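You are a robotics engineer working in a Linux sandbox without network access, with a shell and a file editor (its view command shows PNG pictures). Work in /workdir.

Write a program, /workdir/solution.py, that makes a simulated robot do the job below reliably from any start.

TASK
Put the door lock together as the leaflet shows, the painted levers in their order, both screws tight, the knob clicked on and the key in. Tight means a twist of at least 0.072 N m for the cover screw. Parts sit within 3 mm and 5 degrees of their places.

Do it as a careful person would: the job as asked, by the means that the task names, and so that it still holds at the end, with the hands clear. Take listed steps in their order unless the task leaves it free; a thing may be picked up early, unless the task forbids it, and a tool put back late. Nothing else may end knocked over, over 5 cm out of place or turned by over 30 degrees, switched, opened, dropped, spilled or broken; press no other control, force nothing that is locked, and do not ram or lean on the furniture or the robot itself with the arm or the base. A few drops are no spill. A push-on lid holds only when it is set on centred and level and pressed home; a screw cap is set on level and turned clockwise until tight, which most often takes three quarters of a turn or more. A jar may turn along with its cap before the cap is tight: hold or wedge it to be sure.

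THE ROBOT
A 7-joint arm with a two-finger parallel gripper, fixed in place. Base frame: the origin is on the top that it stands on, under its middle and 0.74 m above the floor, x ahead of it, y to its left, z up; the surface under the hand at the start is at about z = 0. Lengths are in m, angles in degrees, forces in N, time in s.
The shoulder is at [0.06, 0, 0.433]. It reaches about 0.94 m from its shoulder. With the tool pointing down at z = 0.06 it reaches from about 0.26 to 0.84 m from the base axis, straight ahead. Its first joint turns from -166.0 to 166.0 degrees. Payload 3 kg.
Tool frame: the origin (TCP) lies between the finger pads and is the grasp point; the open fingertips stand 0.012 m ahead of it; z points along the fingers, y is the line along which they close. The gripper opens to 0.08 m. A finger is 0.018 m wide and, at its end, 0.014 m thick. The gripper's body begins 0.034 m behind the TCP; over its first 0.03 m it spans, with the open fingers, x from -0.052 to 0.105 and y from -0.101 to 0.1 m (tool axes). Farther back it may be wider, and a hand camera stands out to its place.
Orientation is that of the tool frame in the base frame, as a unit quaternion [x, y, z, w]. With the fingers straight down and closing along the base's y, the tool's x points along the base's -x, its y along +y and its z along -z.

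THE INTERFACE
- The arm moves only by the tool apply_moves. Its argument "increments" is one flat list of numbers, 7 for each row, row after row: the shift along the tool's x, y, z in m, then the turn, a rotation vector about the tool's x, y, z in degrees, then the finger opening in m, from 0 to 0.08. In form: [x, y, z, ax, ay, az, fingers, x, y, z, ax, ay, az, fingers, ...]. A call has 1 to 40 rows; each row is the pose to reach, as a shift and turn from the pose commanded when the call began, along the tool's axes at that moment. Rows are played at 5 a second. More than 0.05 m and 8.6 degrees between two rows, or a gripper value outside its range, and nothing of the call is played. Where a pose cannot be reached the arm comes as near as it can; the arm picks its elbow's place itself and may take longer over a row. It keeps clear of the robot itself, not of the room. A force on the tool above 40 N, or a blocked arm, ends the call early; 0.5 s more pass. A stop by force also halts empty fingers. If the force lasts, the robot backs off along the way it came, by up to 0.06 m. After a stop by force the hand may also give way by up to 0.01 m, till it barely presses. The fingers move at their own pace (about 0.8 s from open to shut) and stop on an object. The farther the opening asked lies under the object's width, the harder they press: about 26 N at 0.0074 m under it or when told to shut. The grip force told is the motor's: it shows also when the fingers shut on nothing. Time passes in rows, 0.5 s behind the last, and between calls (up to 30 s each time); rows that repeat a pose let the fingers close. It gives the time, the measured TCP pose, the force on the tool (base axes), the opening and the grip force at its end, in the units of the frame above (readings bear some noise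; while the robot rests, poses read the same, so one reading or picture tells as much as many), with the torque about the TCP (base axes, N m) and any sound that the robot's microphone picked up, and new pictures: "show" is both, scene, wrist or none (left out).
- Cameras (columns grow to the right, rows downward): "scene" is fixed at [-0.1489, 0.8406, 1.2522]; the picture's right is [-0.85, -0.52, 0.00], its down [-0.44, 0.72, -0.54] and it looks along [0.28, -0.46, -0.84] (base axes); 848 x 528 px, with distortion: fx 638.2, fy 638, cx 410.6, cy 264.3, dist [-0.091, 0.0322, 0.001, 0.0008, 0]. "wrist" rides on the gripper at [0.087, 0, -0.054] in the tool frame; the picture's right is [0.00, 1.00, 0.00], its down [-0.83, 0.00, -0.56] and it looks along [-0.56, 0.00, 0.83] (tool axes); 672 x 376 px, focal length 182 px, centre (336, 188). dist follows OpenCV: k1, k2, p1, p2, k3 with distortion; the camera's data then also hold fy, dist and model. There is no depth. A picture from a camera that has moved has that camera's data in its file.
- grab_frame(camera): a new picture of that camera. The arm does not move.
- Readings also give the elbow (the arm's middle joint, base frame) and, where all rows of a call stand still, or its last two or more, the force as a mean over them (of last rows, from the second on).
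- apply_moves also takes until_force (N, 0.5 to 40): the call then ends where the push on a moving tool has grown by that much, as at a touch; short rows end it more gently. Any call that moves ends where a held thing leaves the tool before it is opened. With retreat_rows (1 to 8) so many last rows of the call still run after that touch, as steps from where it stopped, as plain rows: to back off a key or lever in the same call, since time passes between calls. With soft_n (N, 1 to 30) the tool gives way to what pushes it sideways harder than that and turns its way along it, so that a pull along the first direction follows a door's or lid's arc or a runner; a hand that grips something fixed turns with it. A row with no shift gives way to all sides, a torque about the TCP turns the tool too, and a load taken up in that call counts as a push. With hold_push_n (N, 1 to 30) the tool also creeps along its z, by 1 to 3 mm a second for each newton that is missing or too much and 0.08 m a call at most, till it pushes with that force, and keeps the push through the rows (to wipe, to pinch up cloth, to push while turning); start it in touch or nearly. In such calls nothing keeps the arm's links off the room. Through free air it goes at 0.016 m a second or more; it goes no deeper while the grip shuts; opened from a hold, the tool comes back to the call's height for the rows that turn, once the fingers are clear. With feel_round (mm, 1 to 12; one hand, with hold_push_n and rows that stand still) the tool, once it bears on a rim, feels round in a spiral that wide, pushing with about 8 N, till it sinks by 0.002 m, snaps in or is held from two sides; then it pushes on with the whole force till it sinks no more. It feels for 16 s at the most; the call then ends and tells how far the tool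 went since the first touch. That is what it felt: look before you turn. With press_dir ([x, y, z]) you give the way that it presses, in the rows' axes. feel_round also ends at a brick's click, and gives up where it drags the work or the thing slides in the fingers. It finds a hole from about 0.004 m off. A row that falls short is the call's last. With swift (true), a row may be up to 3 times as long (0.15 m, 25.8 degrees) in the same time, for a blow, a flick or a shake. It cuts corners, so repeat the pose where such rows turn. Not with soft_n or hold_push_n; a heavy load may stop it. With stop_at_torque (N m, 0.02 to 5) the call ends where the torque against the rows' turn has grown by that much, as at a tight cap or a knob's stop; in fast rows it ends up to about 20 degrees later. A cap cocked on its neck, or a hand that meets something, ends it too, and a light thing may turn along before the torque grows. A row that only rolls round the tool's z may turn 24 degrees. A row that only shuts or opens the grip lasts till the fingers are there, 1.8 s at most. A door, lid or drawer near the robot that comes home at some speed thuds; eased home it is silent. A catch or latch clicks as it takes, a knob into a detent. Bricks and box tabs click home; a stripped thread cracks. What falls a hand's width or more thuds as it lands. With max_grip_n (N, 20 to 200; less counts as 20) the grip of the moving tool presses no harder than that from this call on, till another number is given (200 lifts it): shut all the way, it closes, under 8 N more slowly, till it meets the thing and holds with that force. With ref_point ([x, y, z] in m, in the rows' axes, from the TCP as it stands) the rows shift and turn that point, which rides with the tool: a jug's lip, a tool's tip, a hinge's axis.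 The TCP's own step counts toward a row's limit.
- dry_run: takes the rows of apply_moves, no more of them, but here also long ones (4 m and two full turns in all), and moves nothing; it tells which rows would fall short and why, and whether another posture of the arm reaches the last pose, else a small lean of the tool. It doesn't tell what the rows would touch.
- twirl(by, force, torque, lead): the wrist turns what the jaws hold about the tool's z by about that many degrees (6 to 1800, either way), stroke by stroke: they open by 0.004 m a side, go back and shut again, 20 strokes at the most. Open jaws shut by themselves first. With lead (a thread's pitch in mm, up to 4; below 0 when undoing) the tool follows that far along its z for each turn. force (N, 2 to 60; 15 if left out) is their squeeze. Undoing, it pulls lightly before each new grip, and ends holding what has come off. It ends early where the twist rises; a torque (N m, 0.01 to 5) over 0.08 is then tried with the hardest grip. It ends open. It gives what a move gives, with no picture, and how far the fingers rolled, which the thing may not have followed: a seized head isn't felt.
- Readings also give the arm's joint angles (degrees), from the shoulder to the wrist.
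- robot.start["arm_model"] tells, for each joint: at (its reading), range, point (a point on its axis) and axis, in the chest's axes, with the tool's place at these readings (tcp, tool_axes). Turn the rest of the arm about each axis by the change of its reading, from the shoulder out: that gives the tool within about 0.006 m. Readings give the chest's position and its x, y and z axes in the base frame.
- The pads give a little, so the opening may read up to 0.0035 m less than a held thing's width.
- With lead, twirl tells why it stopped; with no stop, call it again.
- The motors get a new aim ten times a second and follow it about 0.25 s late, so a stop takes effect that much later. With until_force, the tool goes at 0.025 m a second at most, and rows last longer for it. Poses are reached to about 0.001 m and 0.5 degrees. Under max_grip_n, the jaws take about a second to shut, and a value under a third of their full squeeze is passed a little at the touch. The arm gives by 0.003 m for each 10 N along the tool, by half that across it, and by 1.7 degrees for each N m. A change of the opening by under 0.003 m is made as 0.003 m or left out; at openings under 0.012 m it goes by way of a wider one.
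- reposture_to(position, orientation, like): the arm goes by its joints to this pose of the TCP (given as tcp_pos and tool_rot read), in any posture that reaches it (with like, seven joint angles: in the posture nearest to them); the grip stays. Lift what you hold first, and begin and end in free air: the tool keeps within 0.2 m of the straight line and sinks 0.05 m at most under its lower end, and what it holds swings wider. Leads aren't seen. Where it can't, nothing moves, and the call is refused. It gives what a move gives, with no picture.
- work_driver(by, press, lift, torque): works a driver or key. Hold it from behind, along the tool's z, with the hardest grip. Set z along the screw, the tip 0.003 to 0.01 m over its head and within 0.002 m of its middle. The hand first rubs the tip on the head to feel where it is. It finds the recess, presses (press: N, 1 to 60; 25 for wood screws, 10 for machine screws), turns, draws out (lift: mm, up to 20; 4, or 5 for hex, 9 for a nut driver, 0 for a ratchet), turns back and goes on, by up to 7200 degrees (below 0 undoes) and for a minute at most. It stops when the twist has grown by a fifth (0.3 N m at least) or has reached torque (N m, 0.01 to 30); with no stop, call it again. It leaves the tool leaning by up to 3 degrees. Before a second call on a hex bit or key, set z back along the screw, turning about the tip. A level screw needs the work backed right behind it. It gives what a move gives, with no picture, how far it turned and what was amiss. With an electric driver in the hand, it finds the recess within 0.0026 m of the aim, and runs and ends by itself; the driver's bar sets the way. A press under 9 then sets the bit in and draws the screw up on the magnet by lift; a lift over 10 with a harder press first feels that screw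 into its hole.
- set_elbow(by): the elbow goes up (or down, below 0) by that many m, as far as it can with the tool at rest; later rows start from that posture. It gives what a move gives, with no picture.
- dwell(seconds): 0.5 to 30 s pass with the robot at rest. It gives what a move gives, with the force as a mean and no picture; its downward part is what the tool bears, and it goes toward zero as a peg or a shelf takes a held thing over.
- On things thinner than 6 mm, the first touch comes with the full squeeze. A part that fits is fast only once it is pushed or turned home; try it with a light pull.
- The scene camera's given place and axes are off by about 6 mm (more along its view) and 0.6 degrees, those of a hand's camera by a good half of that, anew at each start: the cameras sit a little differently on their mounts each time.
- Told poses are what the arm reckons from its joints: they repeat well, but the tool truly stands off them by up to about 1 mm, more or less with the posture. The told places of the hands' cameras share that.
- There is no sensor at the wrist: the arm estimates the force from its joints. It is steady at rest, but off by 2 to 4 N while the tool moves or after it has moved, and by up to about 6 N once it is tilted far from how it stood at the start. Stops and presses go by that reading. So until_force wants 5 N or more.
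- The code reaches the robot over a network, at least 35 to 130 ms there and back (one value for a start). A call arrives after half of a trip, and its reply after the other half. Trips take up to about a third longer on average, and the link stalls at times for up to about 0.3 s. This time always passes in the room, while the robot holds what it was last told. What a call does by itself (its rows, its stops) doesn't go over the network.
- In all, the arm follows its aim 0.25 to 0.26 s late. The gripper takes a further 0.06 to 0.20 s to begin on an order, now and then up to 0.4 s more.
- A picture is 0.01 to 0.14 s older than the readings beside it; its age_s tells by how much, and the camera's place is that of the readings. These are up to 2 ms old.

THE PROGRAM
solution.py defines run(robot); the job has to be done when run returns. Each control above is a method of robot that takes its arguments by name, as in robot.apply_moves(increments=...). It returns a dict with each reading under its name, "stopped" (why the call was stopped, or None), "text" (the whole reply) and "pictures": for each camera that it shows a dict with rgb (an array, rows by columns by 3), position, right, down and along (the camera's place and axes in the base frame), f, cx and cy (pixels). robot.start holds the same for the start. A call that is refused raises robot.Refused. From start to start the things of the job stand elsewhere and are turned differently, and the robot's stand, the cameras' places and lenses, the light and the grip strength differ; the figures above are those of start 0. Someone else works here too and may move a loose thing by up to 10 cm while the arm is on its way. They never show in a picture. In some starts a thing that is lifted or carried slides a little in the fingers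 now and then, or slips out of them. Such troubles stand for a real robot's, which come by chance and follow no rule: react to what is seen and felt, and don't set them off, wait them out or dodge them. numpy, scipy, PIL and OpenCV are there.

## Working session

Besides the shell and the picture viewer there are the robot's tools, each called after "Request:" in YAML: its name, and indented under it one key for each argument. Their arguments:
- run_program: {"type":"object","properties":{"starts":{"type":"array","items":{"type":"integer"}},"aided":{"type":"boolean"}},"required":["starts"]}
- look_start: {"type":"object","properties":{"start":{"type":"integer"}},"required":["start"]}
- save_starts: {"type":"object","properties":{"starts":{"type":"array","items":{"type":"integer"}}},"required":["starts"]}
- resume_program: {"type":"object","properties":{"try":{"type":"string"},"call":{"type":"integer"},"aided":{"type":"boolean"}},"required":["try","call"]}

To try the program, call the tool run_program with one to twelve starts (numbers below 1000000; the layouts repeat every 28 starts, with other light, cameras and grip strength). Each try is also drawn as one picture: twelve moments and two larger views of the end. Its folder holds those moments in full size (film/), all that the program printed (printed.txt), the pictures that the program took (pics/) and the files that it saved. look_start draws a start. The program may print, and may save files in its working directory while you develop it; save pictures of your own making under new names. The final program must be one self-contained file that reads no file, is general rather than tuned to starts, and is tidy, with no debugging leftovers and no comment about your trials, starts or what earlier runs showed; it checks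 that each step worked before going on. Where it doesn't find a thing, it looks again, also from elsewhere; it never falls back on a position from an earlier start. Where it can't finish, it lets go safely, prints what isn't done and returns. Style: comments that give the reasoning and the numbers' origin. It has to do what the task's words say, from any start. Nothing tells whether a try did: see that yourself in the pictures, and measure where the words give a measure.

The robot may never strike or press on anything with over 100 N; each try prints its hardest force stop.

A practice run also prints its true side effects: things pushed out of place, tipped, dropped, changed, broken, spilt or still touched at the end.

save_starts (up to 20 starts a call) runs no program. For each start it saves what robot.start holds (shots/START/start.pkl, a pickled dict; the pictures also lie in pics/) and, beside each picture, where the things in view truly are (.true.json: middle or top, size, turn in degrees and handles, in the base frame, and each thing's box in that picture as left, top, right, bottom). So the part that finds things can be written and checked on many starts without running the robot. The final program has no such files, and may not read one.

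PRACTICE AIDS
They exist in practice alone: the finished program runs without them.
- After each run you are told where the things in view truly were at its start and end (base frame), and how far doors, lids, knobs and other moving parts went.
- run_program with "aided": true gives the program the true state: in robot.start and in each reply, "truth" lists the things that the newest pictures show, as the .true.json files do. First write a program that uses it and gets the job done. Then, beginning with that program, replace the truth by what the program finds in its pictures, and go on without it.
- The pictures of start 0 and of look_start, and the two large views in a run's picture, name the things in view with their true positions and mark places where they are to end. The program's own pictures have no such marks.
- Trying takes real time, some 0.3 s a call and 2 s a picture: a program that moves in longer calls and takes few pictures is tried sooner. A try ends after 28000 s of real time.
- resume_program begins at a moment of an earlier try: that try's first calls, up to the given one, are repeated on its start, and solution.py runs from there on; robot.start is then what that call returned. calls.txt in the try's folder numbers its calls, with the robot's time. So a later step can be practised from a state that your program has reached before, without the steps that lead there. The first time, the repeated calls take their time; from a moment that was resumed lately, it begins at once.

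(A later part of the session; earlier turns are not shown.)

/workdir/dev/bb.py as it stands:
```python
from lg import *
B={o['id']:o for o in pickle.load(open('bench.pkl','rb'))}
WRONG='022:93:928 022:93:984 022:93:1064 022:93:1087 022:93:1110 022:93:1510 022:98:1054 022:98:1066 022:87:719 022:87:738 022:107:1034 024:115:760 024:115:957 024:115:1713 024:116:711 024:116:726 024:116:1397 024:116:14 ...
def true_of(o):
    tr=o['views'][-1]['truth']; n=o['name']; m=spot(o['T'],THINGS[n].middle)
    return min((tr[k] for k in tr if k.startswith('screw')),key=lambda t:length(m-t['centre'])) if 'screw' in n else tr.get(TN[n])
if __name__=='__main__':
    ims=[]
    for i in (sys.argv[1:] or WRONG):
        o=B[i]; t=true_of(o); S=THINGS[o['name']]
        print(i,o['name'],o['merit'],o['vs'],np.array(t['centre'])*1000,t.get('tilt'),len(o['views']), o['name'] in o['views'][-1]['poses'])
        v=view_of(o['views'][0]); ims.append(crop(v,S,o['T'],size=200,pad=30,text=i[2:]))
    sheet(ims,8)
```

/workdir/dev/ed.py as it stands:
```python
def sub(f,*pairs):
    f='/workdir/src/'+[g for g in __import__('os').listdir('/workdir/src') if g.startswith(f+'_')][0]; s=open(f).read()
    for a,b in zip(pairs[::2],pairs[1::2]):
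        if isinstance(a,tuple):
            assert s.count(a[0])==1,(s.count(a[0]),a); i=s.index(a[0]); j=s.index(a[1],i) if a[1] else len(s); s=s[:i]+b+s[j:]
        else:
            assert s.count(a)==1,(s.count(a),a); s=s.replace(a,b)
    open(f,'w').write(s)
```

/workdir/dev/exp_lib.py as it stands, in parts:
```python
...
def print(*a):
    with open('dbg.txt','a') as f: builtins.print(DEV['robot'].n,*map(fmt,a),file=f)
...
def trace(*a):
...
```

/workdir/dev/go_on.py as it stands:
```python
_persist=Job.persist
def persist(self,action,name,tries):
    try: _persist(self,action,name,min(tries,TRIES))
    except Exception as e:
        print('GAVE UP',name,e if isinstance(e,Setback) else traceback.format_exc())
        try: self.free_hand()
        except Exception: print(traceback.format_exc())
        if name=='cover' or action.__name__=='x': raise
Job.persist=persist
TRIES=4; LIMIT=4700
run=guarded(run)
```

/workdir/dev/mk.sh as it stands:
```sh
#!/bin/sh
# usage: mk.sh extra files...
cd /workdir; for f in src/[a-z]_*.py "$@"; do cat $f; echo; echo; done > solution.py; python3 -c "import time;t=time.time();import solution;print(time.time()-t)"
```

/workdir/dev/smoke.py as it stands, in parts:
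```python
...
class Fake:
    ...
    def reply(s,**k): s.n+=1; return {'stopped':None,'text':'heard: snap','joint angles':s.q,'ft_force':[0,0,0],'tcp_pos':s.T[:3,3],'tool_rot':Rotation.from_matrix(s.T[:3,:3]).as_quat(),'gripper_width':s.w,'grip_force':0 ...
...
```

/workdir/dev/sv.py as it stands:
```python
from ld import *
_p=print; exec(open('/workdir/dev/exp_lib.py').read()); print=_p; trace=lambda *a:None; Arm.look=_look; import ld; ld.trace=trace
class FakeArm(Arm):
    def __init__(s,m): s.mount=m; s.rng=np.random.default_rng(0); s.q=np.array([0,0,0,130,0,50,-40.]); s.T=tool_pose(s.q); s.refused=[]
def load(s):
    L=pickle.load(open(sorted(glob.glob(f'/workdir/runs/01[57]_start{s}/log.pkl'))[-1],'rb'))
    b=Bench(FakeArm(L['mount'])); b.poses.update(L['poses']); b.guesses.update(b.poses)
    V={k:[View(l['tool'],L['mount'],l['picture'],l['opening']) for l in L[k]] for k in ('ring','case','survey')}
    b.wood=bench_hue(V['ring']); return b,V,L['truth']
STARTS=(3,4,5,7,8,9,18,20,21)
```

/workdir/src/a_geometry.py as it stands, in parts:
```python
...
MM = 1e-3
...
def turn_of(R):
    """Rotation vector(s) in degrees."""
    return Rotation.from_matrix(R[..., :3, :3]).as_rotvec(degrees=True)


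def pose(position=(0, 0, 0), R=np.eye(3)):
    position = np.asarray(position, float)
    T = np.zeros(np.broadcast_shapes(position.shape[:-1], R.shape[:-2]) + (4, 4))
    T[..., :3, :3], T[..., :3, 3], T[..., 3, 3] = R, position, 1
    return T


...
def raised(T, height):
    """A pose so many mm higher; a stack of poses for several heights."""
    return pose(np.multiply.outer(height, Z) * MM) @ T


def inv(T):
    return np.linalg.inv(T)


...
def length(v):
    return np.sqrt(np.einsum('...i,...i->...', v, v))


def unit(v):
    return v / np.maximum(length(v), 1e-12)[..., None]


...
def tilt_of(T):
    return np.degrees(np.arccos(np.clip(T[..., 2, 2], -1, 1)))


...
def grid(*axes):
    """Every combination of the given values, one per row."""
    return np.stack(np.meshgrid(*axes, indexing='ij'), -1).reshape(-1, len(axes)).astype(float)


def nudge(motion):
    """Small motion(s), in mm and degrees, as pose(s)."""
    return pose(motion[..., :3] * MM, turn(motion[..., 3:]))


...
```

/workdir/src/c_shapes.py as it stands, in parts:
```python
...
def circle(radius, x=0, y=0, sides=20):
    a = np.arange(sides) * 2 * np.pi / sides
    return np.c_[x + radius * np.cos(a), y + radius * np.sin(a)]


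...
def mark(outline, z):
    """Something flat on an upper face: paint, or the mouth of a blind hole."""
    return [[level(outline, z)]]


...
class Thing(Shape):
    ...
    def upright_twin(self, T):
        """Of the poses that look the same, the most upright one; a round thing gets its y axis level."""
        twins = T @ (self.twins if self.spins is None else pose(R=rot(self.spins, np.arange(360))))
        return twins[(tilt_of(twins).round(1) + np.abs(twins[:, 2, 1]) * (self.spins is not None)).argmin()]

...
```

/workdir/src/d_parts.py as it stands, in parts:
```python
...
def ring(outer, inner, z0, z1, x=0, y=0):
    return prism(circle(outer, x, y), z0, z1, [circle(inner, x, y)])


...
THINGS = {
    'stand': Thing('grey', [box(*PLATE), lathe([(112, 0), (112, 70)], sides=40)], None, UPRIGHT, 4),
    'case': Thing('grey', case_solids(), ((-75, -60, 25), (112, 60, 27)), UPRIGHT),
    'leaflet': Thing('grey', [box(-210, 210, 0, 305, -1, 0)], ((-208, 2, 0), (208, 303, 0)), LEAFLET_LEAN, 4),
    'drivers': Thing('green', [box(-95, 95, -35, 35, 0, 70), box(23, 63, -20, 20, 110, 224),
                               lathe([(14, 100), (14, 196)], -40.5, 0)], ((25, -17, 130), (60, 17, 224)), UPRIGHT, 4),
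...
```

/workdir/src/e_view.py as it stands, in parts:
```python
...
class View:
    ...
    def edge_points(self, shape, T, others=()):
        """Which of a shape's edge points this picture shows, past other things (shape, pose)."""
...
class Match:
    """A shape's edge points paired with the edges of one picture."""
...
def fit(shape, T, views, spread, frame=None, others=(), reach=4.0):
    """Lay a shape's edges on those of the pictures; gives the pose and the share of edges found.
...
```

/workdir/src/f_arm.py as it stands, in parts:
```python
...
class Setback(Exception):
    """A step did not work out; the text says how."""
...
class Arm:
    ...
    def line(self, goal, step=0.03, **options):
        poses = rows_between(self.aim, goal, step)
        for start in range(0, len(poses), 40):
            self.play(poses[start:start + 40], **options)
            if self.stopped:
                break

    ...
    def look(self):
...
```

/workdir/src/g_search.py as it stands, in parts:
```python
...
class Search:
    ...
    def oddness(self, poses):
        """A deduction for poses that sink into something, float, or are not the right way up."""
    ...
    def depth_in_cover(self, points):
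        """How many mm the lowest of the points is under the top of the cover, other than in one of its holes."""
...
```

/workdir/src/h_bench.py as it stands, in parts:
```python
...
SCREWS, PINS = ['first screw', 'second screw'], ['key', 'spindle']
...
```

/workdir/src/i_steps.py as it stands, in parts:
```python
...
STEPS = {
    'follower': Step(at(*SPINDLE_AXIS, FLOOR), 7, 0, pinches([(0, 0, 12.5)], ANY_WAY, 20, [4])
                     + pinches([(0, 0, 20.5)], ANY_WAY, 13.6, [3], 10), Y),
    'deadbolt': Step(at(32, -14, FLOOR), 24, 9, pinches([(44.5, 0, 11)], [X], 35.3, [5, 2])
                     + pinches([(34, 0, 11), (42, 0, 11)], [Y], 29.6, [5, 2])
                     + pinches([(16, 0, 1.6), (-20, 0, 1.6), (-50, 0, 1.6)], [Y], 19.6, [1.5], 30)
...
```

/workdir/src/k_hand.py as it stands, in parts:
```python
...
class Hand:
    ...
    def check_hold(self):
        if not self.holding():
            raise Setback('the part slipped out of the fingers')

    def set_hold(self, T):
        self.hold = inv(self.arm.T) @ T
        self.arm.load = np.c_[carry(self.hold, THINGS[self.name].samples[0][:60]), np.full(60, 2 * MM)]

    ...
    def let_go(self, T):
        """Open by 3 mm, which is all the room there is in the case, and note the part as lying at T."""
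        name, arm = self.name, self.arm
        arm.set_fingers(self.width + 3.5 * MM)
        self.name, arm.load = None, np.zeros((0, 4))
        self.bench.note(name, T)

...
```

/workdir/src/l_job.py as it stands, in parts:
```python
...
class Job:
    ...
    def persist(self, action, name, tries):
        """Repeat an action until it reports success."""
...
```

```bash
cd /workdir/dev; cat > e1.py <<'EOF'
from ed import sub
sub('g',"""        return (0.5 * sunk + 0.1 * np.clip(self.depth_in_cover(points) - 1.2, 0, 3)
                + 0.02 * np.maximum(floating / MM - 2.5, 0) + 0.05 * np.minimum(tilt_of(poses) / 60, 1) * (thing.spins != 0))
""","""        # Undersides are plainer than tops, and so match too easily.
        overturned = np.interp(tilt_of(poses), [0, 60, 130, 170], [0, 0.05, 0.05, 0.17]) * (thing.spins != 0)
        return (0.5 * sunk + 0.1 * np.clip(self.depth_in_cover(points) - 1.2, 0, 3)
                + 0.02 * np.maximum(floating / MM - 2.5, 0) + overturned)
""","- self.oddness(T[None])[0], T","- self.oddness(thing.upright_twin(T)[None])[0], T")
sub('d',"sides=32), mark(circle(6.1), 10)],","sides=32), ring(7, 6.1, 0, 10)],") if 0 else None
sub('k',('''    def watch(self):''','''    def let_go(self'''),'''    def likeness(self, view, hold, shown=None, reach=1.2):
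        """The share of the held part's edges found. Those that run the way of a slide fit anyway, so they count for little."""
        thing, T = THINGS[self.name], view.tool @ hold
        shown = view.edge_points(thing, T) if shown is None else shown
        if not len(shown):
            return 0
        match = Match(view, thing, T, shown, reach)
        telling = np.abs(match.slopes[:, 2]) + 0.2
        return telling @ match.support / (telling @ match.extent + 2)

    def read_hold(self, view):
        """The hold that suits the picture if the part has not slid, and one that suits it clearly better, if any."""
        thing, tool = THINGS[self.name], view.tool
        # One picture cannot tell a shift along the sight line. A part slides downward between
        # the pads and pivots on them, so every change is put down to those two motions.
        x = unit(np.cross(tool[2, :3], Y))
        frame = pose(8 * MM * Z, np.c_[x, Y, np.cross(x, Y)])
        twist, swing = 0.01 if thing.spins == 2 else 1, thing.radius / (4 * MM)

        def refined(hold, spread, reach):
            return inv(tool) @ fit(thing, tool @ hold, [view], spread, tool @ frame, reach=reach)[0]

        def credit(hold):
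            """A slide has to fit clearly better, the more so if it goes against the part's weight or turns it far."""
            slide = inv(frame) @ hold @ inv(self.hold) @ frame
            return (self.likeness(view, hold) - 0.15 - 0.15 * max(-slide[2, 3] / MM, 0)
                    - 0.03 * np.clip(length(turn_of(slide)) - 5, 0, 5))

        # The first hold stays in the running, as an earlier picture may have been misread.
        kept = max((refined(hold, [0.05, 0.3, 0.6, 0.2, 0.5, twist], 2.5) for hold in (self.hold, self.first_hold)),
                   key=lambda hold: self.likeness(view, hold))
        slides = grid([0], [0], np.arange(-3, 14), [0], 3 * np.arange(-(swing // 3), swing // 3 + 1), [0])
        shown, holds = view.edge_points(thing, tool @ self.hold), frame @ nudge(slides) @ inv(frame) @ self.hold
        holds = sorted(holds, key=lambda hold: self.likeness(view, hold, shown, 2))[-6:]
        # The size of a large part in the picture does tell its distance.
        spread = [1 if thing.radius > 0.04 else 0.15, 0.3, 1, 0.5, swing / 4, twist]
        slid = max((refined(hold, spread, 3) for hold in holds), key=credit)
        # A screw is mostly hidden by the fingers, and has no room to slide.
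        found = self.likeness(view, kept)
        plain = credit(slid) > max(found + 0.1, 0.5 * (found > 0.25)) and self.name not in SCREWS
        return kept, slid if plain else None

    def watch(self, may_rise=True):
        """Look at the part in the fingers, where it may have slid; gives the picture."""
        arm = self.arm
        view = arm.look()
        self.check_hold()
        kept, slid = self.read_hold(view)
        if slid is not None and may_rise:
            # Edges behind the part can mimic a slide, but they move in the picture when the hand does.
            arm.line(raised(arm.aim, 20))
            again = arm.look()
            arm.line(view.tool)
            self.check_hold()
            trace('doubt', self.name, self.likeness(view, kept), self.likeness(view, slid), self.likeness(again, kept), self.likeness(again, slid), view.tool @ slid)
            if self.likeness(again, slid) < self.likeness(again, kept) + 0.1:
                slid = None
        trace('watch', self.name, self.likeness(view, kept), slid is not None, six((kept if slid is None else slid) @ inv(self.hold)), view.tool @ (kept if slid is None else slid))
        self.set_hold(kept if slid is None else slid)
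        return view

''',"T = self.watch().tool @ self.hold","T = self.watch(may_rise=False).tool @ self.hold",
"""    def set_hold(self, T):
        self.hold = inv(self.arm.T) @ T
""","""    def set_hold(self, hold):
        self.hold = hold
""","        self.set_hold(T)\n","        self.set_hold(inv(view.tool) @ T)\n")
sub('l',"""        for _ in range(3 * tries):
            try:
""","""        for _ in range(3 * tries):
            if self.arm.reply['clock'] > PATIENCE:
                raise Setback('the job has taken too long')
            try:
""","""

class Job:""","""
# The job takes about 40 minutes. After this many seconds, going on is unlikely to help.
PATIENCE = 5400


class Job:""","self.persist(self.advance, name, 6)","self.persist(self.advance, name, 8)",
"""            seated = bench.poses[name]
            if not""","""            seated = bench.poses.setdefault(name, bench.poses['case'] @ STEPS[name].seat)
            if not""")
EOF
python3 e1.py; ./mk.sh; timeout -s INT 100 python3 br.py $(python3 -c "
from bb import *
print(*[k for k,o in B.items() if o['name']=='rose'])"); for r in 018 019 020 021 022 023 024; do echo $r $(ls -d ../runs/${r}_* | wc -l) $(cat ../runs/${r}_*/trace.txt | awk '$1+0>0 && $1+0<300{t+=$2;n++} END{print t/n}'); done; cat smoke.py | head -50
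```

```text
0.9828603267669678
022:88:1057 rose 0.0 0.0 [-69.4  33.1   1.2   0.    0. ] BAD
4 of 5 merits old/new [[125. 127. 129.]
 [122. 125. 126.]] time 0.45745020500000005
018 4 2.26814
019 10 2.32355
020 4 3.28276
021 8 2.27811
022 11 2.03019
023 5 2.54931
024 11 2.65458
from sv import *
class Fake:
    class Refused(Exception): pass
    def __init__(s): s.q=np.array([0,0,0,130,0,50,-40.]); s.T=tool_pose(s.q); s.w=.08; s.clock=0; s.n=0; s.pics=0; s.start=s.reply(); s.shut=0
    def reply(s,**k): s.n+=1; return {'stopped':None,'text':'heard: snap','joint angles':s.q,'ft_force':[0,0,0],'tcp_pos':s.T[:3,3],'tool_rot':Rotation.from_matrix(s.T[:3,:3]).as_quat(),'gripper_width':s.w,'grip_force':0,'clock':s.clock,'pictures':{'wrist':dict(rgb=np.zeros((376,672,3),np.uint8),f=182,cx=336,cy=188,position=(s.T@TOLD_MOUNT)[:3,3],right=(s.T@TOLD_MOUNT)[:3,0],down=(s.T@TOLD_MOUNT)[:3,1],along=(s.T@TOLD_MOUNT)[:3,2])},**k}
    def apply_moves(s,increments,**k):
        r=np.reshape(increments,(-1,7)); assert len(r)<=40; P=s.T@pose(r[:,:3],turn(r[:,3:6])); D=inv(np.r_[[s.T],P[:-1]])@P
        assert length(D[:,:3,3]).max()<.05 and length(turn_of(D)).max()<8.6
        s.q=follow([s.q],P[::-4][::-1])[-1,0]; s.T=P[-1]; s.w=r[-1,6] or s.shut; s.clock+=.5+.2*len(r); s.pics+='show' in k; return s.reply()
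    def reposture_to(s,position,orientation,like): s.q=np.array(like); s.T=tool_pose(s.q); s.clock+=2; return s.reply()
    def dry_run(s,increments): return {'text':''}
    def twirl(s,**k): s.T=raised(s.T,-1); return s.reply(stopped='torque asked')
for st in map(int,sys.argv[1:]):
    R=Fake(); j=Job(R); b=j.bench; b.poses=pickle.load(open(f'poses/{st}.pkl','rb')); b.guesses=dict(b.poses); b.wood=np.zeros(2); b.unknown_height=60; t=time.time()
    j.get_bearings=lambda:None; rng=np.random.default_rng(0)
    ld.fit=lambda S,T,*a,**k:(T,.8 if rng.random()>.02 else .5)
    def seek(n,*a):
        b.merits[n]=1
        if n in b.guesses: T=b.guesses[n]; b.note(n,T if tilt_of(T)>20 or 'screw' not in n else pose(T[:3,3]))
        return n in b.poses
    b.seek=seek; b.weigh=lambda v:None; b.review=lambda n:None
    def take(n,p,e): R.shut=p.width; Hand.take(j.hand,n,p,e)
    def drag(n,p): R.shut=p.width; Hand.slide(j.hand,n,p)
    j.hand.take=take; j.hand.slide=drag
    try: j.assemble()
    except Setback as e: print(e); j.free_hand()
    print(st,'calls',R.n,'pics',R.pics,'sim %d cpu %d'%(R.clock,time.time()-t))
```

```bash
cd /workdir; cat src/i_steps.py src/j_plans.py
```

```text
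# ----------------------------------------------------------------------------
# The leaflet's steps (mm). A pinch is a point between two opposite faces, the
# direction across them, their distance, and how far under the point the
# fingertips reach; its cost ranks it among the others.
# ----------------------------------------------------------------------------

Pinch = namedtuple('Pinch', 'point across width depth cost')

# seat: the part's pose in the case's frame. hover: the height over it at which the part still clears all.
# drop: the height from which it may be let go where the fingers do not fit in any deeper.
# facing: the side of the part that the hand camera should see. aside: where, from its seat, it is let go.
# slack: how far short it may stop and yet be past the rims that could hold it up.
# guide: a part with some play of its own that this one has to meet.
Step = namedtuple('Step', 'seat hover drop pinches facing aside slack guide', defaults=[np.zeros(3), at(), 2.3, None])

ANY_WAY = rot(2, np.arange(0, 180, 15)) @ Y


def pinches(points, directions, width, depths, cost=0):
    """Every combination; later points and depths are worse."""
    return [Pinch(np.array(point) * MM, across, width * MM, depth * MM, cost + 2 * i + 6 * k)
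            for i, point in enumerate(points) for across in directions for k, depth in enumerate(depths)]


def lever_step(number, name):
    """The levers lie 2.55 mm apart on the pivot's collar; they are held across the belly, near their centre."""
    low, high = THINGS[name].low[1] / MM, THINGS[name].high[1] / MM
    height = 29.4 + 2.55 * number
    points = [(x, (low + high) / 2, 1.2) for x in (38, 35, 42, 50, 58)]
    return Step(at(*PIVOT, height), RIM + 4 - height, 3, pinches(points, [Y], high - low, [3.2, 1.1, 0.4, -0.3]),
                -X, slack=2.8)


LEVERS = [colour + ' lever' for colour in ('red', 'blue', 'yellow', 'green', 'orange')]
SCREW_PINCHES = pinches([(0, 0, 13.5)], ANY_WAY, 8.6, [3, 1.5]) + pinches([(0, 0, 8)], [Z], 16, [1.5], 10)
STEPS = {
    'follower': Step(at(*SPINDLE_AXIS, FLOOR), 7, 0, pinches([(0, 0, 12.5)], ANY_WAY, 20, [4])
                     + pinches([(0, 0, 20.5)], ANY_WAY, 13.6, [3], 10), Y),
    'deadbolt': Step(at(32, -14, FLOOR), 24, 9, pinches([(44.5, 0, 11)], [X], 35.3, [5, 2])
                     + pinches([(34, 0, 11), (42, 0, 11)], [Y], 29.6, [5, 2])
                     + pinches([(16, 0, 1.6), (-20, 0, 1.6), (-50, 0, 1.6)], [Y], 19.6, [1.5], 30)
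                     + pinches([(44.5, y, 9) for y in (-13, 13)], [X], 35.3, [2.5], 20), aside=at(1.2), slack=2.7),
    **{name: lever_step(number, name) for number, name in enumerate(LEVERS)},
    'snib': Step(at(32, 64.5, FLOOR), 24, 9, pinches([(0, 10.5, 13), (0, 7.3, 13)], [X], 28, [5, 2])
                 + pinches([(0, 0, 10)], [Y], 24.6, [4, 2])),
    # A finger just fails to fit between the spring and the wall; let go farther in, the spring rolls into its groove.
    'spring': Step(at(-23, 42.2, 31.6), 24, 18, pinches([(x, 0, 0) for x in (0, 8, -8, 14, -14)], [Y], 13.2, [3.5, 2])
                   + pinches([(0, 0, 0)], [X], 35, [3.5], 15), aside=at(2, -3), slack=6),
    'latch bolt': Step(at(47, 40, FLOOR), 24, 9, pinches([(x, 2, 9) for x in (2.8, -10, -25)], [Y], 8, [4, 2])
                       + pinches([(22, -2, 12)], [Y], 20, [4, 2], 10) + pinches([(22, -2, 15)], [Y], 20, [2], 20)
                       + pinches([(x, 2, 11.3) for x in (2.8, -10)], [Y], 8, [1.8], 20)
                       + pinches([(31.5, y, 5) for y in (-6, 10)], [X], 37.6, [3], 25)
                       + pinches([(-47, y, 9) for y in (-12.5, 16.5)], [X], 7.1, [4], 35)
                       + pinches([(22, -2, 8.5)], [Z], 17, [4, 0]), slack=2.7),
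    'cover': Step(at(0, 0, RIM), 6, 0, pinches([(-29, -27, 7.5)], [Y], 12, [4]), slack=1.2),
    # Unscrewed, a screw stands on the start of its thread, 4.5 mm short of home.
    **{name: Step(at(*post, 40.5), 11, 2, SCREW_PINCHES, guide='cover') for name, post in zip(SCREWS, POSTS)},
    'keep': Step(at(99.8, 0, FLOOR), 25, 9, pinches([(0, y, 21) for y in (0, 20, -20, 45, -45)], [X], 30.8, [4, 2])),
    'key': Step(at(*KEY_AXIS, FLOOR), 33, 0, pinches([(0, 0, 57)], [X], 4.4, [7, 3])
                + pinches([(0, 0, 59.7)], [Y], 26, [6, 2], 15) + pinches([(0, 0, 36)], [Y], 5.8, [2], 35),
                -Y, guide='cover'),
    'spindle': Step(at(*SPINDLE_AXIS, FLOOR), 27, 0, pinches([(0, 0, 46)], [X, Y], 8, [8, 3.5])
                    + pinches([(0, 0, 10)], [X, Y], 8, [3.5], 6), slack=12, guide='follower'),
    'rose': Step(at(*SPINDLE_AXIS, 48), 37, 3, pinches([(0, 0, 4.5)], ANY_WAY, 40, [3]), slack=6, guide='spindle'),
    'knob': Step(at(*SPINDLE_AXIS, 58), 27, 0, pinches([(0, 0, 35)], [Y], 33, [8, 4])
                 + pinches([(0, 0, 35)], rot(2, [-12, 12]) @ Y, 34.5, [8, 4], 12)
                 + pinches([(0, 0, 14)], ANY_WAY, 22, [5], 25), slack=6, guide='spindle'),
}

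# Held by the ends of its tab, the cover (4.5 N) tips in the fingers if lifted; it can be slid that way.
SLIDING_PINCHES = {'cover': pinches([(-37.65, -22.5, 8)], [X], 39.1, [4])}

# Held by the ends of its oval, the knob twists when it is pushed on; that way it is only moved about the bench.
SHIFTING_PINCHES = {'knob': pinches([(0, 0, 36)], [X], 54, [8, 4], 15)}

# Holes that the corner of a fingertip can be hooked into.
HOLES = {'cover': (*SPINDLE_AXIS, 0.5), 'rose': (0, 0, 8)}
# ----------------------------------------------------------------------------
# Planning how to take a part up and set it down
# ----------------------------------------------------------------------------

# path: the tool's poses from the part out to free air. posture: the arm's at the path's far end.
Taking = namedtuple('Taking', 'cost path posture width opening in_the_way')
# path: from the part out to free air, where the slide begins. A width of 0 is for fingers that stay open.
Slide = namedtuple('Slide', Taking._fields + ('shift',))
Place = namedtuple('Place', 'cost T drop in_lock')
Setting = namedtuple('Setting', 'cost place drop posture')

# The hand can lean far with its camera on top (over 0), but only a little the other way.
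PITCHES = (0, 15, -15, -25, 30, 38, 45, 52, 60, 70, 78)


def hand_room(tools, opening, blocks, half_width=9):
    """The least distance from the fingers, or 2 mm short of that from the hand's body, to the blocks."""
    skin = finger_skin(round(opening, 4), half_width)
    return np.minimum(gap(carry(tools, skin[:, :3]), skin[:, 3], blocks, 3 * MM),
                      gap(carry(tools, PALM_SPHERES[:, :3]), PALM_SPHERES[:, 3], blocks, 5 * MM) - 2 * MM)


def leaning(R, pitch, depth):
    """The tool pitched about its y, and set so that the fingertips' lower corners are a depth past the origin."""
    inset = depth / (np.cos(np.radians(pitch)) + abs(np.sin(np.radians(pitch))))
    return pose(R=R @ rot(1, pitch)) @ pose([np.sign(pitch) * (9 * MM - inset), 0, inset - FINGERTIP])


def within_pads(tool, points, width):
    """How far each point lies inside the space between the pads."""
    x, y, z = carry(inv(tool), points).T
    return np.minimum(np.minimum(9 * MM - np.abs(x), FINGERTIP - z), width / 2 + 2 * MM - np.abs(y))


def grasps(name, T, choice=None):
    """(cost, tool pose, width) for each pinch, either way round and at several pitches."""
    step, bite = STEPS[name], (0.5 if name in LEVERS else 1.3) * MM
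    downs = [-T[:3, 2]] * int(tilt_of(T) < 50) + [-Z] * int(tilt_of(T) > 8)
    for pinch, side, down in product(choice or step.pinches, (1, -1), downs):
        y = side * T[:3, :3] @ pinch.across
        if abs(y[2]) < 0.6:
            y = unit(y * [1, 1, 0]) if abs(y[2]) < 0.2 and tilt_of(T) > 50 else y
            x = unit(np.cross(y, down))
            for pitch in PITCHES:
                tool = pose(spot(T, pinch.point)) @ leaning(np.c_[x, y, np.cross(x, y)], pitch, pinch.depth)
                if within_pads(tool, carry(T, THINGS[name].surface[0]), pinch.width).max() < bite:
                    continue
                # A thin part is held by the corners of the pads alone if the hand leans.
                lean = (180 - tilt_of(inv(T) @ tool)) * (1.5 if name in LEVERS + ['cover'] and tilt_of(T) < 50 else 0.4)
                awkward = max(pitch - 60, 0) + 20 * abs(y[2]) - 4 * tool[:3, 0] @ T[:3, :3] @ step.facing
                yield pinch.cost + lean + awkward, tool, pinch.width


def grabs(thing, T, rng, count=12000):
    """Makeshift grasps at random spots and angles, to get a part out of a corner where no proper one fits."""
    points, normals = carry(T, thing.surface[0]), thing.surface[1] @ T[:3, :3].T
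    turns = rot(2, rng.uniform(0, 360, count)) @ FINGERS_DOWN @ rot(0, rng.laplace(0, 4, count))
    for target, R in zip(rng.choice(carry(T, thing.inner), count), turns):
        pitch = rng.uniform(-30, 62)
        tool = pose(target) @ leaning(R, pitch, rng.uniform(1.5, 6) * MM)
        y, inside = carry(inv(tool), points)[:, 1], within_pads(tool, points, 1)
        # Each pad needs a face to bear on that is within 40 degrees of square, even if the aim is 2 mm off.
        squareness = normals @ tool[:3, 1] * (inside > 2 * MM)
        if min(squareness.max(), -squareness.min()) > 0.77:
            low, high = y[inside > 0].min(), y[inside > 0].max()
            bite = y[squareness > 0.77].max() - y[squareness < -0.77].min()
            cost = (94 - 0.3 * tilt_of(inv(T) @ tool) + 40 * (2 - np.ptp(squareness)) + 1500 * (high - low - bite)
                    + 300 * length(target - spot(T, thing.centre)))
            if high - low < min(bite + 8 * MM, 0.06):
                yield cost, tool @ pose((low + high) / 2 * Y), high - low


def cheapest(plans, count):
    """The best of the first few plans, which come roughly in order of cost."""
    return min(islice(filter(None, plans), count), key=first, default=None)


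class Planner:
    """Plans for one part, among the other things as they lie now."""

    def __init__(self, bench, name, reserved=()):
        self.bench, self.arm, self.name, self.thing, self.reserved = bench, bench.arm, name, THINGS[name], list(reserved)
        self.T, self.blocks = bench.guesses[name], bench.blocks(name) + STAND
        self.outline = self.thing.samples[0][:150]
        movable = [other for other in bench.loose() if other not in (name, *PINS)]
        self.neighbours = {other: THINGS[other].blocks(bench.poses[other]) for other in movable}
        self.fixed = bench.blocks(name, *movable) + STAND

        # Is something tall near enough to be in the way of the hand's body, and which way leads away from it?
        self.middle, ways = bench.middle(name), rot(2, np.arange(0, 360, 10)) @ X
        self.tall, over = [b for b in self.fixed if b.bounds[5] > 0.09], self.middle * [1, 1, 0] + 0.085 * Z
        self.cramped = gap(over[None], 0, self.tall, 1) < 0.14 or length((over - SHOULDER)[:2]) > 0.73
        self.out = ways[sum(gap((over + far * ways)[:, None], 0, self.tall, 1) for far in (0.03, 0.06, 0.1)).argmax()]

    def next_move(self, failures, clearing):
        """The plan that gets the part farthest: into the lock, else to a free place, else slid into the open.

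        Gives the plan and the places that it is meant for.
        """
        proper = list(grasps(self.name, self.T))
        if self.name == 'cover':
            # It is too heavy for the corners of the pads.
            proper = [grasp for grasp in proper if tilt_of(inv(self.T) @ grasp[1]) > 160]
        spare = list(grasps(self.name, self.T, SHIFTING_PINCHES[self.name])) if self.name in SHIFTING_PINCHES else []
        free, found = self.free_places(self.stances()), [(np.inf, None, None)]

        def consider(options, places, shifting, extra):
            if places and min(found, key=first)[0] > extra + 30 * shifting + 10:
                plan = self.taking(options, places, failures, shifting)
                found.extend([(plan.cost + extra, plan, places)] if plan else [])

        for shifting in (False, True):
            consider(proper, [] if clearing else self.seats(), shifting, 0)
            consider(proper + spare, free, shifting, 45)
        if min(found, key=first)[0] > 60:
            makeshift = list(grabs(self.thing, self.T, self.arm.rng)) if min(found, key=first)[0] > 110 else []
            slide = self.sliding(makeshift, failures, self.slides(False))
            found.extend([(slide.cost + (50 if self.thing.radius > 0.04 else 120), slide, None)] if slide else [])
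            if self.name != 'cover':
                consider(makeshift, free, True, 45)
                if tilt_of(self.T) > 40:
                    consider(proper + makeshift, self.free_places([(45, self.T[:3, :3])]), True, 100)
            if len(found) == 1:
                return self.sliding(makeshift, failures, self.slides(True)), None
        return min(found, key=first)[1:]

    def ground(self, plan):
        """The stretch of the bench that a plan needs free."""
        shift = plan.shift if isinstance(plan, Slide) else (plan.path[-1] - plan.path[0])[:3, 3]
        return [around(self.middle + share * shift, self.thing.radius / MM) for share in np.linspace(0, 1, 6)]

    def lying_on(self):
        """The parts that lifting this one would lift too."""
        found, heights = [], np.array([2, 3.5, 5, 7, 9, 12, 15, 20])
        for other, blocks in self.neighbours.items():
            thing, T = THINGS[other], self.bench.poses[other]
            rising = gap(carry(raised(self.T, heights), self.thing.inner[:200]), 0, blocks, MM)
            sinking = gap(carry(raised(T, -heights), thing.inner[:200]), 0, self.thing.blocks(self.T), MM)
            if min(rising.min(), sinking.min()) < -0.9 * MM:
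                found.append(other)
        return sorted(found, key=lambda other: -self.bench.middle(other)[2])

    def seats(self):
        step = STEPS[self.name]
        return [Place(0, T, step.drop, True) for T in self.bench.poses['case'] @ step.seat @ step.aside @ self.thing.twins]

    def stances(self):
        """(cost, rotation) of the ways to put the part down.

        Close over the bench, the hand can turn a part over by little more than 80 degrees. So one that is
        not upright may be let go leaning, if it will fall upright, or onto a side as a step on the way.
        """
        thing, T, found = self.thing, self.T, [(0, UPRIGHT)] * (self.name not in PINS)
        if tilt_of(T) > 40 or not found:
            for axis in SIDES[[0, 1, 3, 4]] if abs(T[2, 2]) > 0.8 else [unit(np.cross(T[2, :3], Z))]:
                leans, rest = turn(np.outer(np.arange(181), axis)), np.arange(181)
                heights = np.pad(thing.poise(leans), 1, constant_values=1)
                for _ in leans:
                    rest += np.argmin([heights[rest], heights[rest + 1], heights[rest + 2]], 0) - 1
                for angle in {*range(15, 170, 15), *rest} - {0}:
                    outcome = angle if angle in rest else rest[angle + 10]
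                    if outcome < tilt_of(T) - 30 or tilt_of(T) < 40:
                        found.append((5 + outcome / 3.5 + abs(angle - outcome) / 4, leans[angle]))
            # On one of its sides, the latch bolt offers no hold for rolling it over. It can be stood on its tail instead.
            found += [(50, rot(1, -90))] * (self.name == 'latch bolt')
        return found

    def free_places(self, stances):
        """Places on the bare bench within easy reach."""
        bench, thing = self.bench, self.thing
        points = spread_over(bench.workplace(180), 0.02)
        room = gap(points[:, None], 0, self.blocks[1:] + self.reserved, 0.2) - thing.radius
        depth, reach = carry(inv(bench.frame()), points)[:, 1], length((points - SHOULDER)[:, :2])
        cost = (20 * length(points - self.middle) + 300 * np.maximum(0.08 - room, 0)
                + 300 * (0.13 - gap(points[:, None] + 0.065 * Z, 0, self.tall, 0.13))
                + 200 * np.maximum(np.abs(reach - 0.52) - 0.13, 0) + 500 * np.maximum(-0.46 - depth, 0))
        cost[(room < 0.02) | (depth < thing.radius - 0.54) | (np.abs(reach - 0.52) > 0.23)] = np.inf
        places = []
        for _ in range(3):
            best = cost.argmin()
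            for (extra, R), yaw in product(stances, range(0, 360, 45) if np.isfinite(cost[best]) else []):
                T = pose(points[best], rot(2, yaw) @ R) @ pose(-thing.middle)
                # The wrist cannot point the fingers back at the robot, so the top of a lying part should not face away.
                extra += (extra >= 30) * 25 * abs(T[:3, 2] @ unit(points[best]) + 0.3)
                places.append(Place(0.3 * cost[best] + extra, raised(T, -thing.foot(T) / MM), 6, False))
            cost[length(points - points[best]) < 0.1] = np.inf
        return places

    def setting(self, grip, width, places):
        """How to bring the part to one of the places; grip is the tool's pose in the part's frame."""

        def plan(place):
            tool, drops = place.T @ grip, np.arange(0, place.drop + 0.1, 0.5)
            top = max(88 - self.thing.foot(place.T) / MM, STEPS[self.name].hover + 25)
            if hand_room(raised(tool, np.linspace(place.drop, top, 6)), width + 2 * MM, self.blocks).min() < -0.2 * MM:
                return None
            drop = drops[(hand_room(raised(tool, drops), width + 2 * MM, self.blocks) >= -0.2 * MM).argmax()]
            posture = self.arm.posture_for(raised(tool, np.linspace(drop, top, 3)), self.blocks)
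            return posture and Setting(place.cost + 1.5 * drop + 0.04 * posture[1], place, drop, posture[0])

        turning = length(turn_of(inv(self.arm.T) @ [place.T for place in places] @ grip)) if places else []
        options = [(place.cost + angle / 100, place.T @ grip, place) for place, angle in zip(places, turning)]
        return cheapest((plan(place) for _, _, place in self.ranked(options, [], self.blocks)), 8)

    def clear_path(self, path, opening, blocks):
        """Whether the hand gets through with the part. What the part touches now is its support."""
        tools = along(path, 12 * MM)
        if hand_room(tools, opening, blocks, 10).min() < 0:
            return False
        points = carry(tools @ inv(path[0]) @ self.T, self.outline)
        apart = [b for b in nearby(blocks, points.reshape(-1, 3), 0) if gap(points[0], 0, [b]) > 0]
        return gap(points + 2 * MM * Z, 0, apart).min() > -MM and gap(points, 0, STAND[:1]).min() > 4 * MM

    def to_free_air(self, tool):
        return raised(tool, max(112 - tool[2, 3] / MM, 15))

    def taking(self, options, places, failures, shifting):
        """A grasp that also suits one of the places. With shifting, other parts may be in its way."""
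        blocks, out = nearby(self.fixed if shifting else self.blocks, self.middle[None], 0.4), self.out
        tight = blocks + self.thing.blocks(self.T)

        def plan(cost, tool, width):
            spare = next((s for s in (14, 9, 5) if hand_room(tool, width + (s + 1.5) * MM, tight, 9.7) >= 0), None)
            if spare is None:
                return None
            opening, up = width + spare * MM, unit(Z - tool[:3, 1] * tool[2, 1])
            for detour, way in enumerate((40 * up, -70 * tool[:3, 2], 70 * out + 12 * Z, 150 * out + 20 * Z)):
                path = [tool, pose(way * MM) @ tool, self.to_free_air(pose(way * MM) @ tool)]
                if abs(way @ tool[:3, 1]) > 3:
                    # The fingers have to be off the part before the hand goes sideways.
                    path = [tool, *(pose(14 * MM * up) @ np.array(path))]
                if self.clear_path(path, opening, blocks):
                    posture = self.arm.posture_for(along(path, 0.04), self.fixed)
                    setting = posture and self.setting(inv(self.T) @ tool, width, places)
                    if not setting:
                        return None
                    others = [other for other, own in self.neighbours.items() if shifting and not (
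                        self.clear_path(path, opening + 1.5 * MM, own) and hand_room(tool, width, own) > 0)]
                    cost += (14 - spare) ** 2 / 6 + 5 * detour + 0.04 * posture[1] + setting.cost + 30 * len(others)
                    return Taking(cost, path, posture[0], width, opening, others)
            return None

        roomy = (grasp for grasp in self.ranked(options, failures, tight)
                 if hand_room(grasp[1], grasp[2] + 1.5 * MM, tight, 9.7) >= 0 and len(postures(grasp[1])))
        return cheapest((plan(*grasp) for grasp in islice(roomy, 150)), 6)

    def ranked(self, options, failures, blocks):
        """The options (cost, tool pose, ...) that leave room for the hand's body; those like earlier failures last."""
        options = list(options)
        tools = np.array([option[1] for option in options]).reshape(-1, 4, 4)
        room = gap(carry(tools, PALM_SPHERES[:, :3]), PALM_SPHERES[:, 3], blocks, 5 * MM)
        extra = 15 - gap(carry(tools, PALM_SPHERES[:, :3]), PALM_SPHERES[:, 3], STAND, 15 * MM) / MM
        for failure in failures:
            way = inv(failure) @ tools
            extra += 40 * (length(way[:, :3, 3]) < 15 * MM) * np.maximum(1 - length(turn_of(way)) / 40, 0)
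        fitting = (room > 2 * MM) & within_reach(tools)
        return sorted(((options[i][0] + extra[i], *options[i][1:]) for i in np.flatnonzero(fitting)), key=first)

    def slides(self, to_bare_bench):
        """The level shifts after which the part is easier to grasp: (cost, shift, parts in the way), the best first."""
        cells = grid(*[np.arange(-30, 31)] * 2, [0])
        shifts, points = cells * 10 * MM, carry(raised(self.T, 2), self.outline)
        tools = [tool for _, tool, _ in sorted(grasps(self.name, self.T), key=first)[:2]]
        tools = pose(shifts)[:, None] @ (tools or [pose(self.middle, FINGERS_DOWN)])
        # Here the plate counts as a wall, so that it also matters how far the hand would reach into it.
        walls = self.tall + [block(STAND[0].T, *np.outer([-1, 1], STAND[0].half / MM + 500 * Z))]
        room = gap(carry(tools, PALM_SPHERES[:, :3]), PALM_SPHERES[:, 3], walls, 15 * MM).max(1) / MM
        reach = length((tools[:, 0, :3, 3] - SHOULDER)[:, :2]) / MM
        trouble = 15 - room + 60 * (room < 6) + np.maximum(np.abs(reach - 480) - 250, 0)

        def met(blocks, margin):
            return gap(points + shifts[:, None], 0, blocks) < min(margin, gap(points, 0, blocks) - 0.5 * MM)

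        barred = met(self.fixed[1:], 5 * MM) | (carry(inv(self.bench.frame()) @ pose(shifts), points)[..., 1].min(1) < -0.56)
        foot = self.thing.foot(self.T)
        if to_bare_bench:
            trouble += 2 * (30 - np.maximum(gap(points - foot * Z + shifts[:, None], 0, self.fixed[1:], 0.03) / MM, 0))
        elif foot > 4 * MM:
            # The part lies up on something, and should not slide off it, least of all off something high.
            borne = (gap((points - 3 * MM * Z + shifts[:, None])[..., None, :], 0, self.blocks[1:]) < 1.5 * MM).sum(1)
            trouble += max(40, 5 * foot / MM - 40) * (borne < 0.7 * borne[len(cells) // 2])
        # A place from which a second slide leads on to a good one is also a gain.
        onward = np.where(barred, 1e3, trouble + 15)
        for _ in range(40):
            onward = np.where(barred, 1e3, np.minimum(onward, cv2.erode(onward.reshape(61, 61), None).ravel() + 1.5))
        trouble = np.minimum(trouble, onward)
        ways = (np.multiply.outer(np.linspace(0, 1, 40), cells).round() @ [61, 1, 0]).astype(int) + len(cells) // 2
        hits = {other: met(blocks, 22 * MM if self.name in LEVERS else 6 * MM)[ways].any(0)
                for other, blocks in self.neighbours.items()}
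        costs = 0.5 * trouble + 40 * length(shifts) + sum((25 if other in SCREWS else 12) * hits[other] for other in hits)
        useful = ~barred[ways].any(0) & (trouble < trouble[len(cells) // 2] - 8)
        return [(costs[i], shifts[i], [other for other in hits if hits[other][i]]) for i in np.argsort(costs) if useful[i]]

    def purchases(self, makeshift):
        """Ways to get a purchase on the part: (cost, tool pose, width, opening, the one way that it pushes, if so)."""
        T, thing = self.T, self.thing
        for (cost, tool, width), spare in product(grasps(self.name, T, SLIDING_PINCHES.get(self.name)), (10, 5)):
            yield 0.2 * cost + 10 - spare, tool, width, width + spare * MM, None

        # Wide open, the hand may stand to one side; the fingers sweep the part to the middle as they shut.
        for (cost, tool, width), side in product(makeshift, (0, 1, -1)):
            aside = side * (34 * MM - width / 2)
            yield 0.5 * cost + 500 * abs(aside), tool @ pose(aside * Y), width, width + 10 * MM + 2 * abs(aside), None

        # Two fingertips behind one side of the part push it straight, if its centre is between them.
        # Where there is no room for that, the hand is opened wide and rolled, and the lower fingertip pushes alone.
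        corners, centre = carry(T, thing.corners), spot(T, thing.centre)
        for way in (unit(side * [1, 1, 0]) for side in SIDES @ T[:3, :3].T if abs(side[2]) < 0.5):
            behind = centre * [1, 1, 0] + way * ((corners - centre) @ way).min() + Z * max(thing.foot(T) - 2 * MM, MM)
            stands = [(0, 14, 0), (-47, 70, 15), (47, 70, -15)]
            stands += [(-15, 22, 0), (15, 22, 0)] * int(np.ptp(corners @ np.cross(way, Z)) > 0.09)
            for side, pitch, (aside, opening, roll) in product((1, -1), PITCHES, np.array(stands) * [MM, MM, 1]):
                R = np.c_[side * way, side * np.cross(way, Z), -Z] @ rot(0, roll)
                tools = pose(behind - np.outer(np.arange(3, 40, 2) * MM, way)) @ leaning(R, pitch, 0) @ pose(aside * Y)
                for tool in tools[hand_room(tools, opening, thing.blocks(T)) > 2.5 * MM][:1]:
                    yield 15 + 0.15 * abs(pitch) + 300 * abs(aside), tool, 0, opening, way

        # With the hand rolled, the outer corner of one fingertip is its lowest point.
        for yaw, pitch, roll in product(range(0, 360, 20) if self.name in HOLES else (), (-20, 30, 45), (-16, 16)):
            R, tips = rot(2, yaw) @ FINGERS_DOWN @ rot(1, pitch) @ rot(0, roll), grid([-9, 9], [-49, 49], [12]) * MM
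            tool = pose(spot(T, np.array(HOLES[self.name]) * MM), R) @ pose(-tips[(tips @ R[2]).argmin()])
            yield 400 * thing.radius + 0.15 * abs(pitch), tool, 0, 70 * MM, None

    def sliding(self, makeshift, failures, slides):
        """A way to slide a part that the hand cannot lift from where it is into the open."""
        fixed = nearby(self.fixed, self.middle[None], 0.5)

        def plan(cost, tool, width, opening, way):
            own = self.thing.blocks(raised(self.T, 0 if width else -3))
            height = np.ptp(carry(self.T, self.thing.corners)[:, 2]) / MM
            over = raised(tool, 0 if width else min(height + 6, 10 if way is None else 60))
            low, back = between(tool, over, [0.3])[0], pose(-70 * MM * Z)
            paths = [[tool, corner, outside, self.to_free_air(outside)][bool(width):]
                     for corner, outside in ((over, raised(over, 40)), (over, over @ back), (low, low @ back))]
            room, path = max(((min(hand_room(along(path, 12 * MM), opening, fixed + own).min(), MM), path)
                              for path in paths), key=first)
            if room < 0:
                return None
            suitable = (slide for slide in slides if way is None or unit(slide[1]) @ way > 0.985)
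            for extra, shift, others in islice(suitable, 0, 60, 2 if way is None else 1):
                whole = along([*(pose(shift) @ np.array(path[::-1])), *path], 15 * MM)
                if hand_room(whole, opening, fixed).min() >= 0:
                    posture = self.arm.posture_for([*whole[::3], whole[-1]], self.fixed)
                    if posture:
                        met = [other for other, blocks in self.neighbours.items()
                               if other not in others and hand_room(whole, opening, blocks).min() < 0]
                        cost += extra + 0.04 * posture[1] + 12 * len(met)
                        return Slide(cost, path, posture[0], width, opening, others + met, shift)
            return None

        options = self.ranked(self.purchases(makeshift), failures, fixed) if slides else []
        reachable = (option for option in options
                     if hand_room(option[1], option[3], fixed) >= 0 and len(postures(option[1])))
        return cheapest((plan(*option) for option in islice(reachable, 150)), 6)
```

```bash
cd /workdir/dev; cat > t.py <<'EOF'
import re,collections,glob
D=collections.defaultdict(lambda:[0,0,0])
for f in ['../runs/024_start113/trace.txt','../runs/024_start114/trace.txt']:
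    last=0
    for l in open(f):
        m=re.match(r'(\d+) ([\d.]+)s (\w+) (.*)',l)
        if not m: continue
        k=m[3]+(' show' if "'show'" in l else ' feel' if 'until_force' in l else '')
        t=re.search(r't=([\d.]+)',l); t=float(t[1]) if t else last
        d=D[k]; d[0]+=1; d[1]+=float(m[2]); d[2]+=t-last; last=t
for k,d in D.items(): print(k,d[0]//2,'real %d sim %d  per call %.1f / %.1f'%(d[1]/2,d[2]/2,d[1]/d[0],d[2]/d[0]))
EOF
python3 t.py; timeout -s INT 400 python3 smoke.py 3
```

```text
apply_moves 325 real 617 sim 454  per call 1.9 / 1.4
reposture_to 401 real 1002 sim 901  per call 2.5 / 2.2
apply_moves show 293 real 658 sim 237  per call 2.2 / 0.8
dry_run 49 real 14 sim 0  per call 0.3 / 0.0
apply_moves feel 91 real 292 sim 209  per call 3.2 / 2.3
twirl 13 real 672 sim 435  per call 51.7 / 33.5
first screw: the first screw did not come tight.
first screw: the first screw did not come tight.
first screw: the first screw did not come tight.
no way on with the first screw
3 calls 750 pics 170 sim 917 cpu 18
```

```bash
cd /workdir/dev; sed -i 's/TRIES=4; LIMIT=4700/TRIES=5; LIMIT=4600/' go_on.py; cd ..; dev/mk.sh dev/exp_lib.py dev/go_on.py; df -h /workdir | tail -1; du -sh runs
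```

```text
0.9505879878997803
/dev/vda        252G   12G   70G  14% /
9.6G	runs
```

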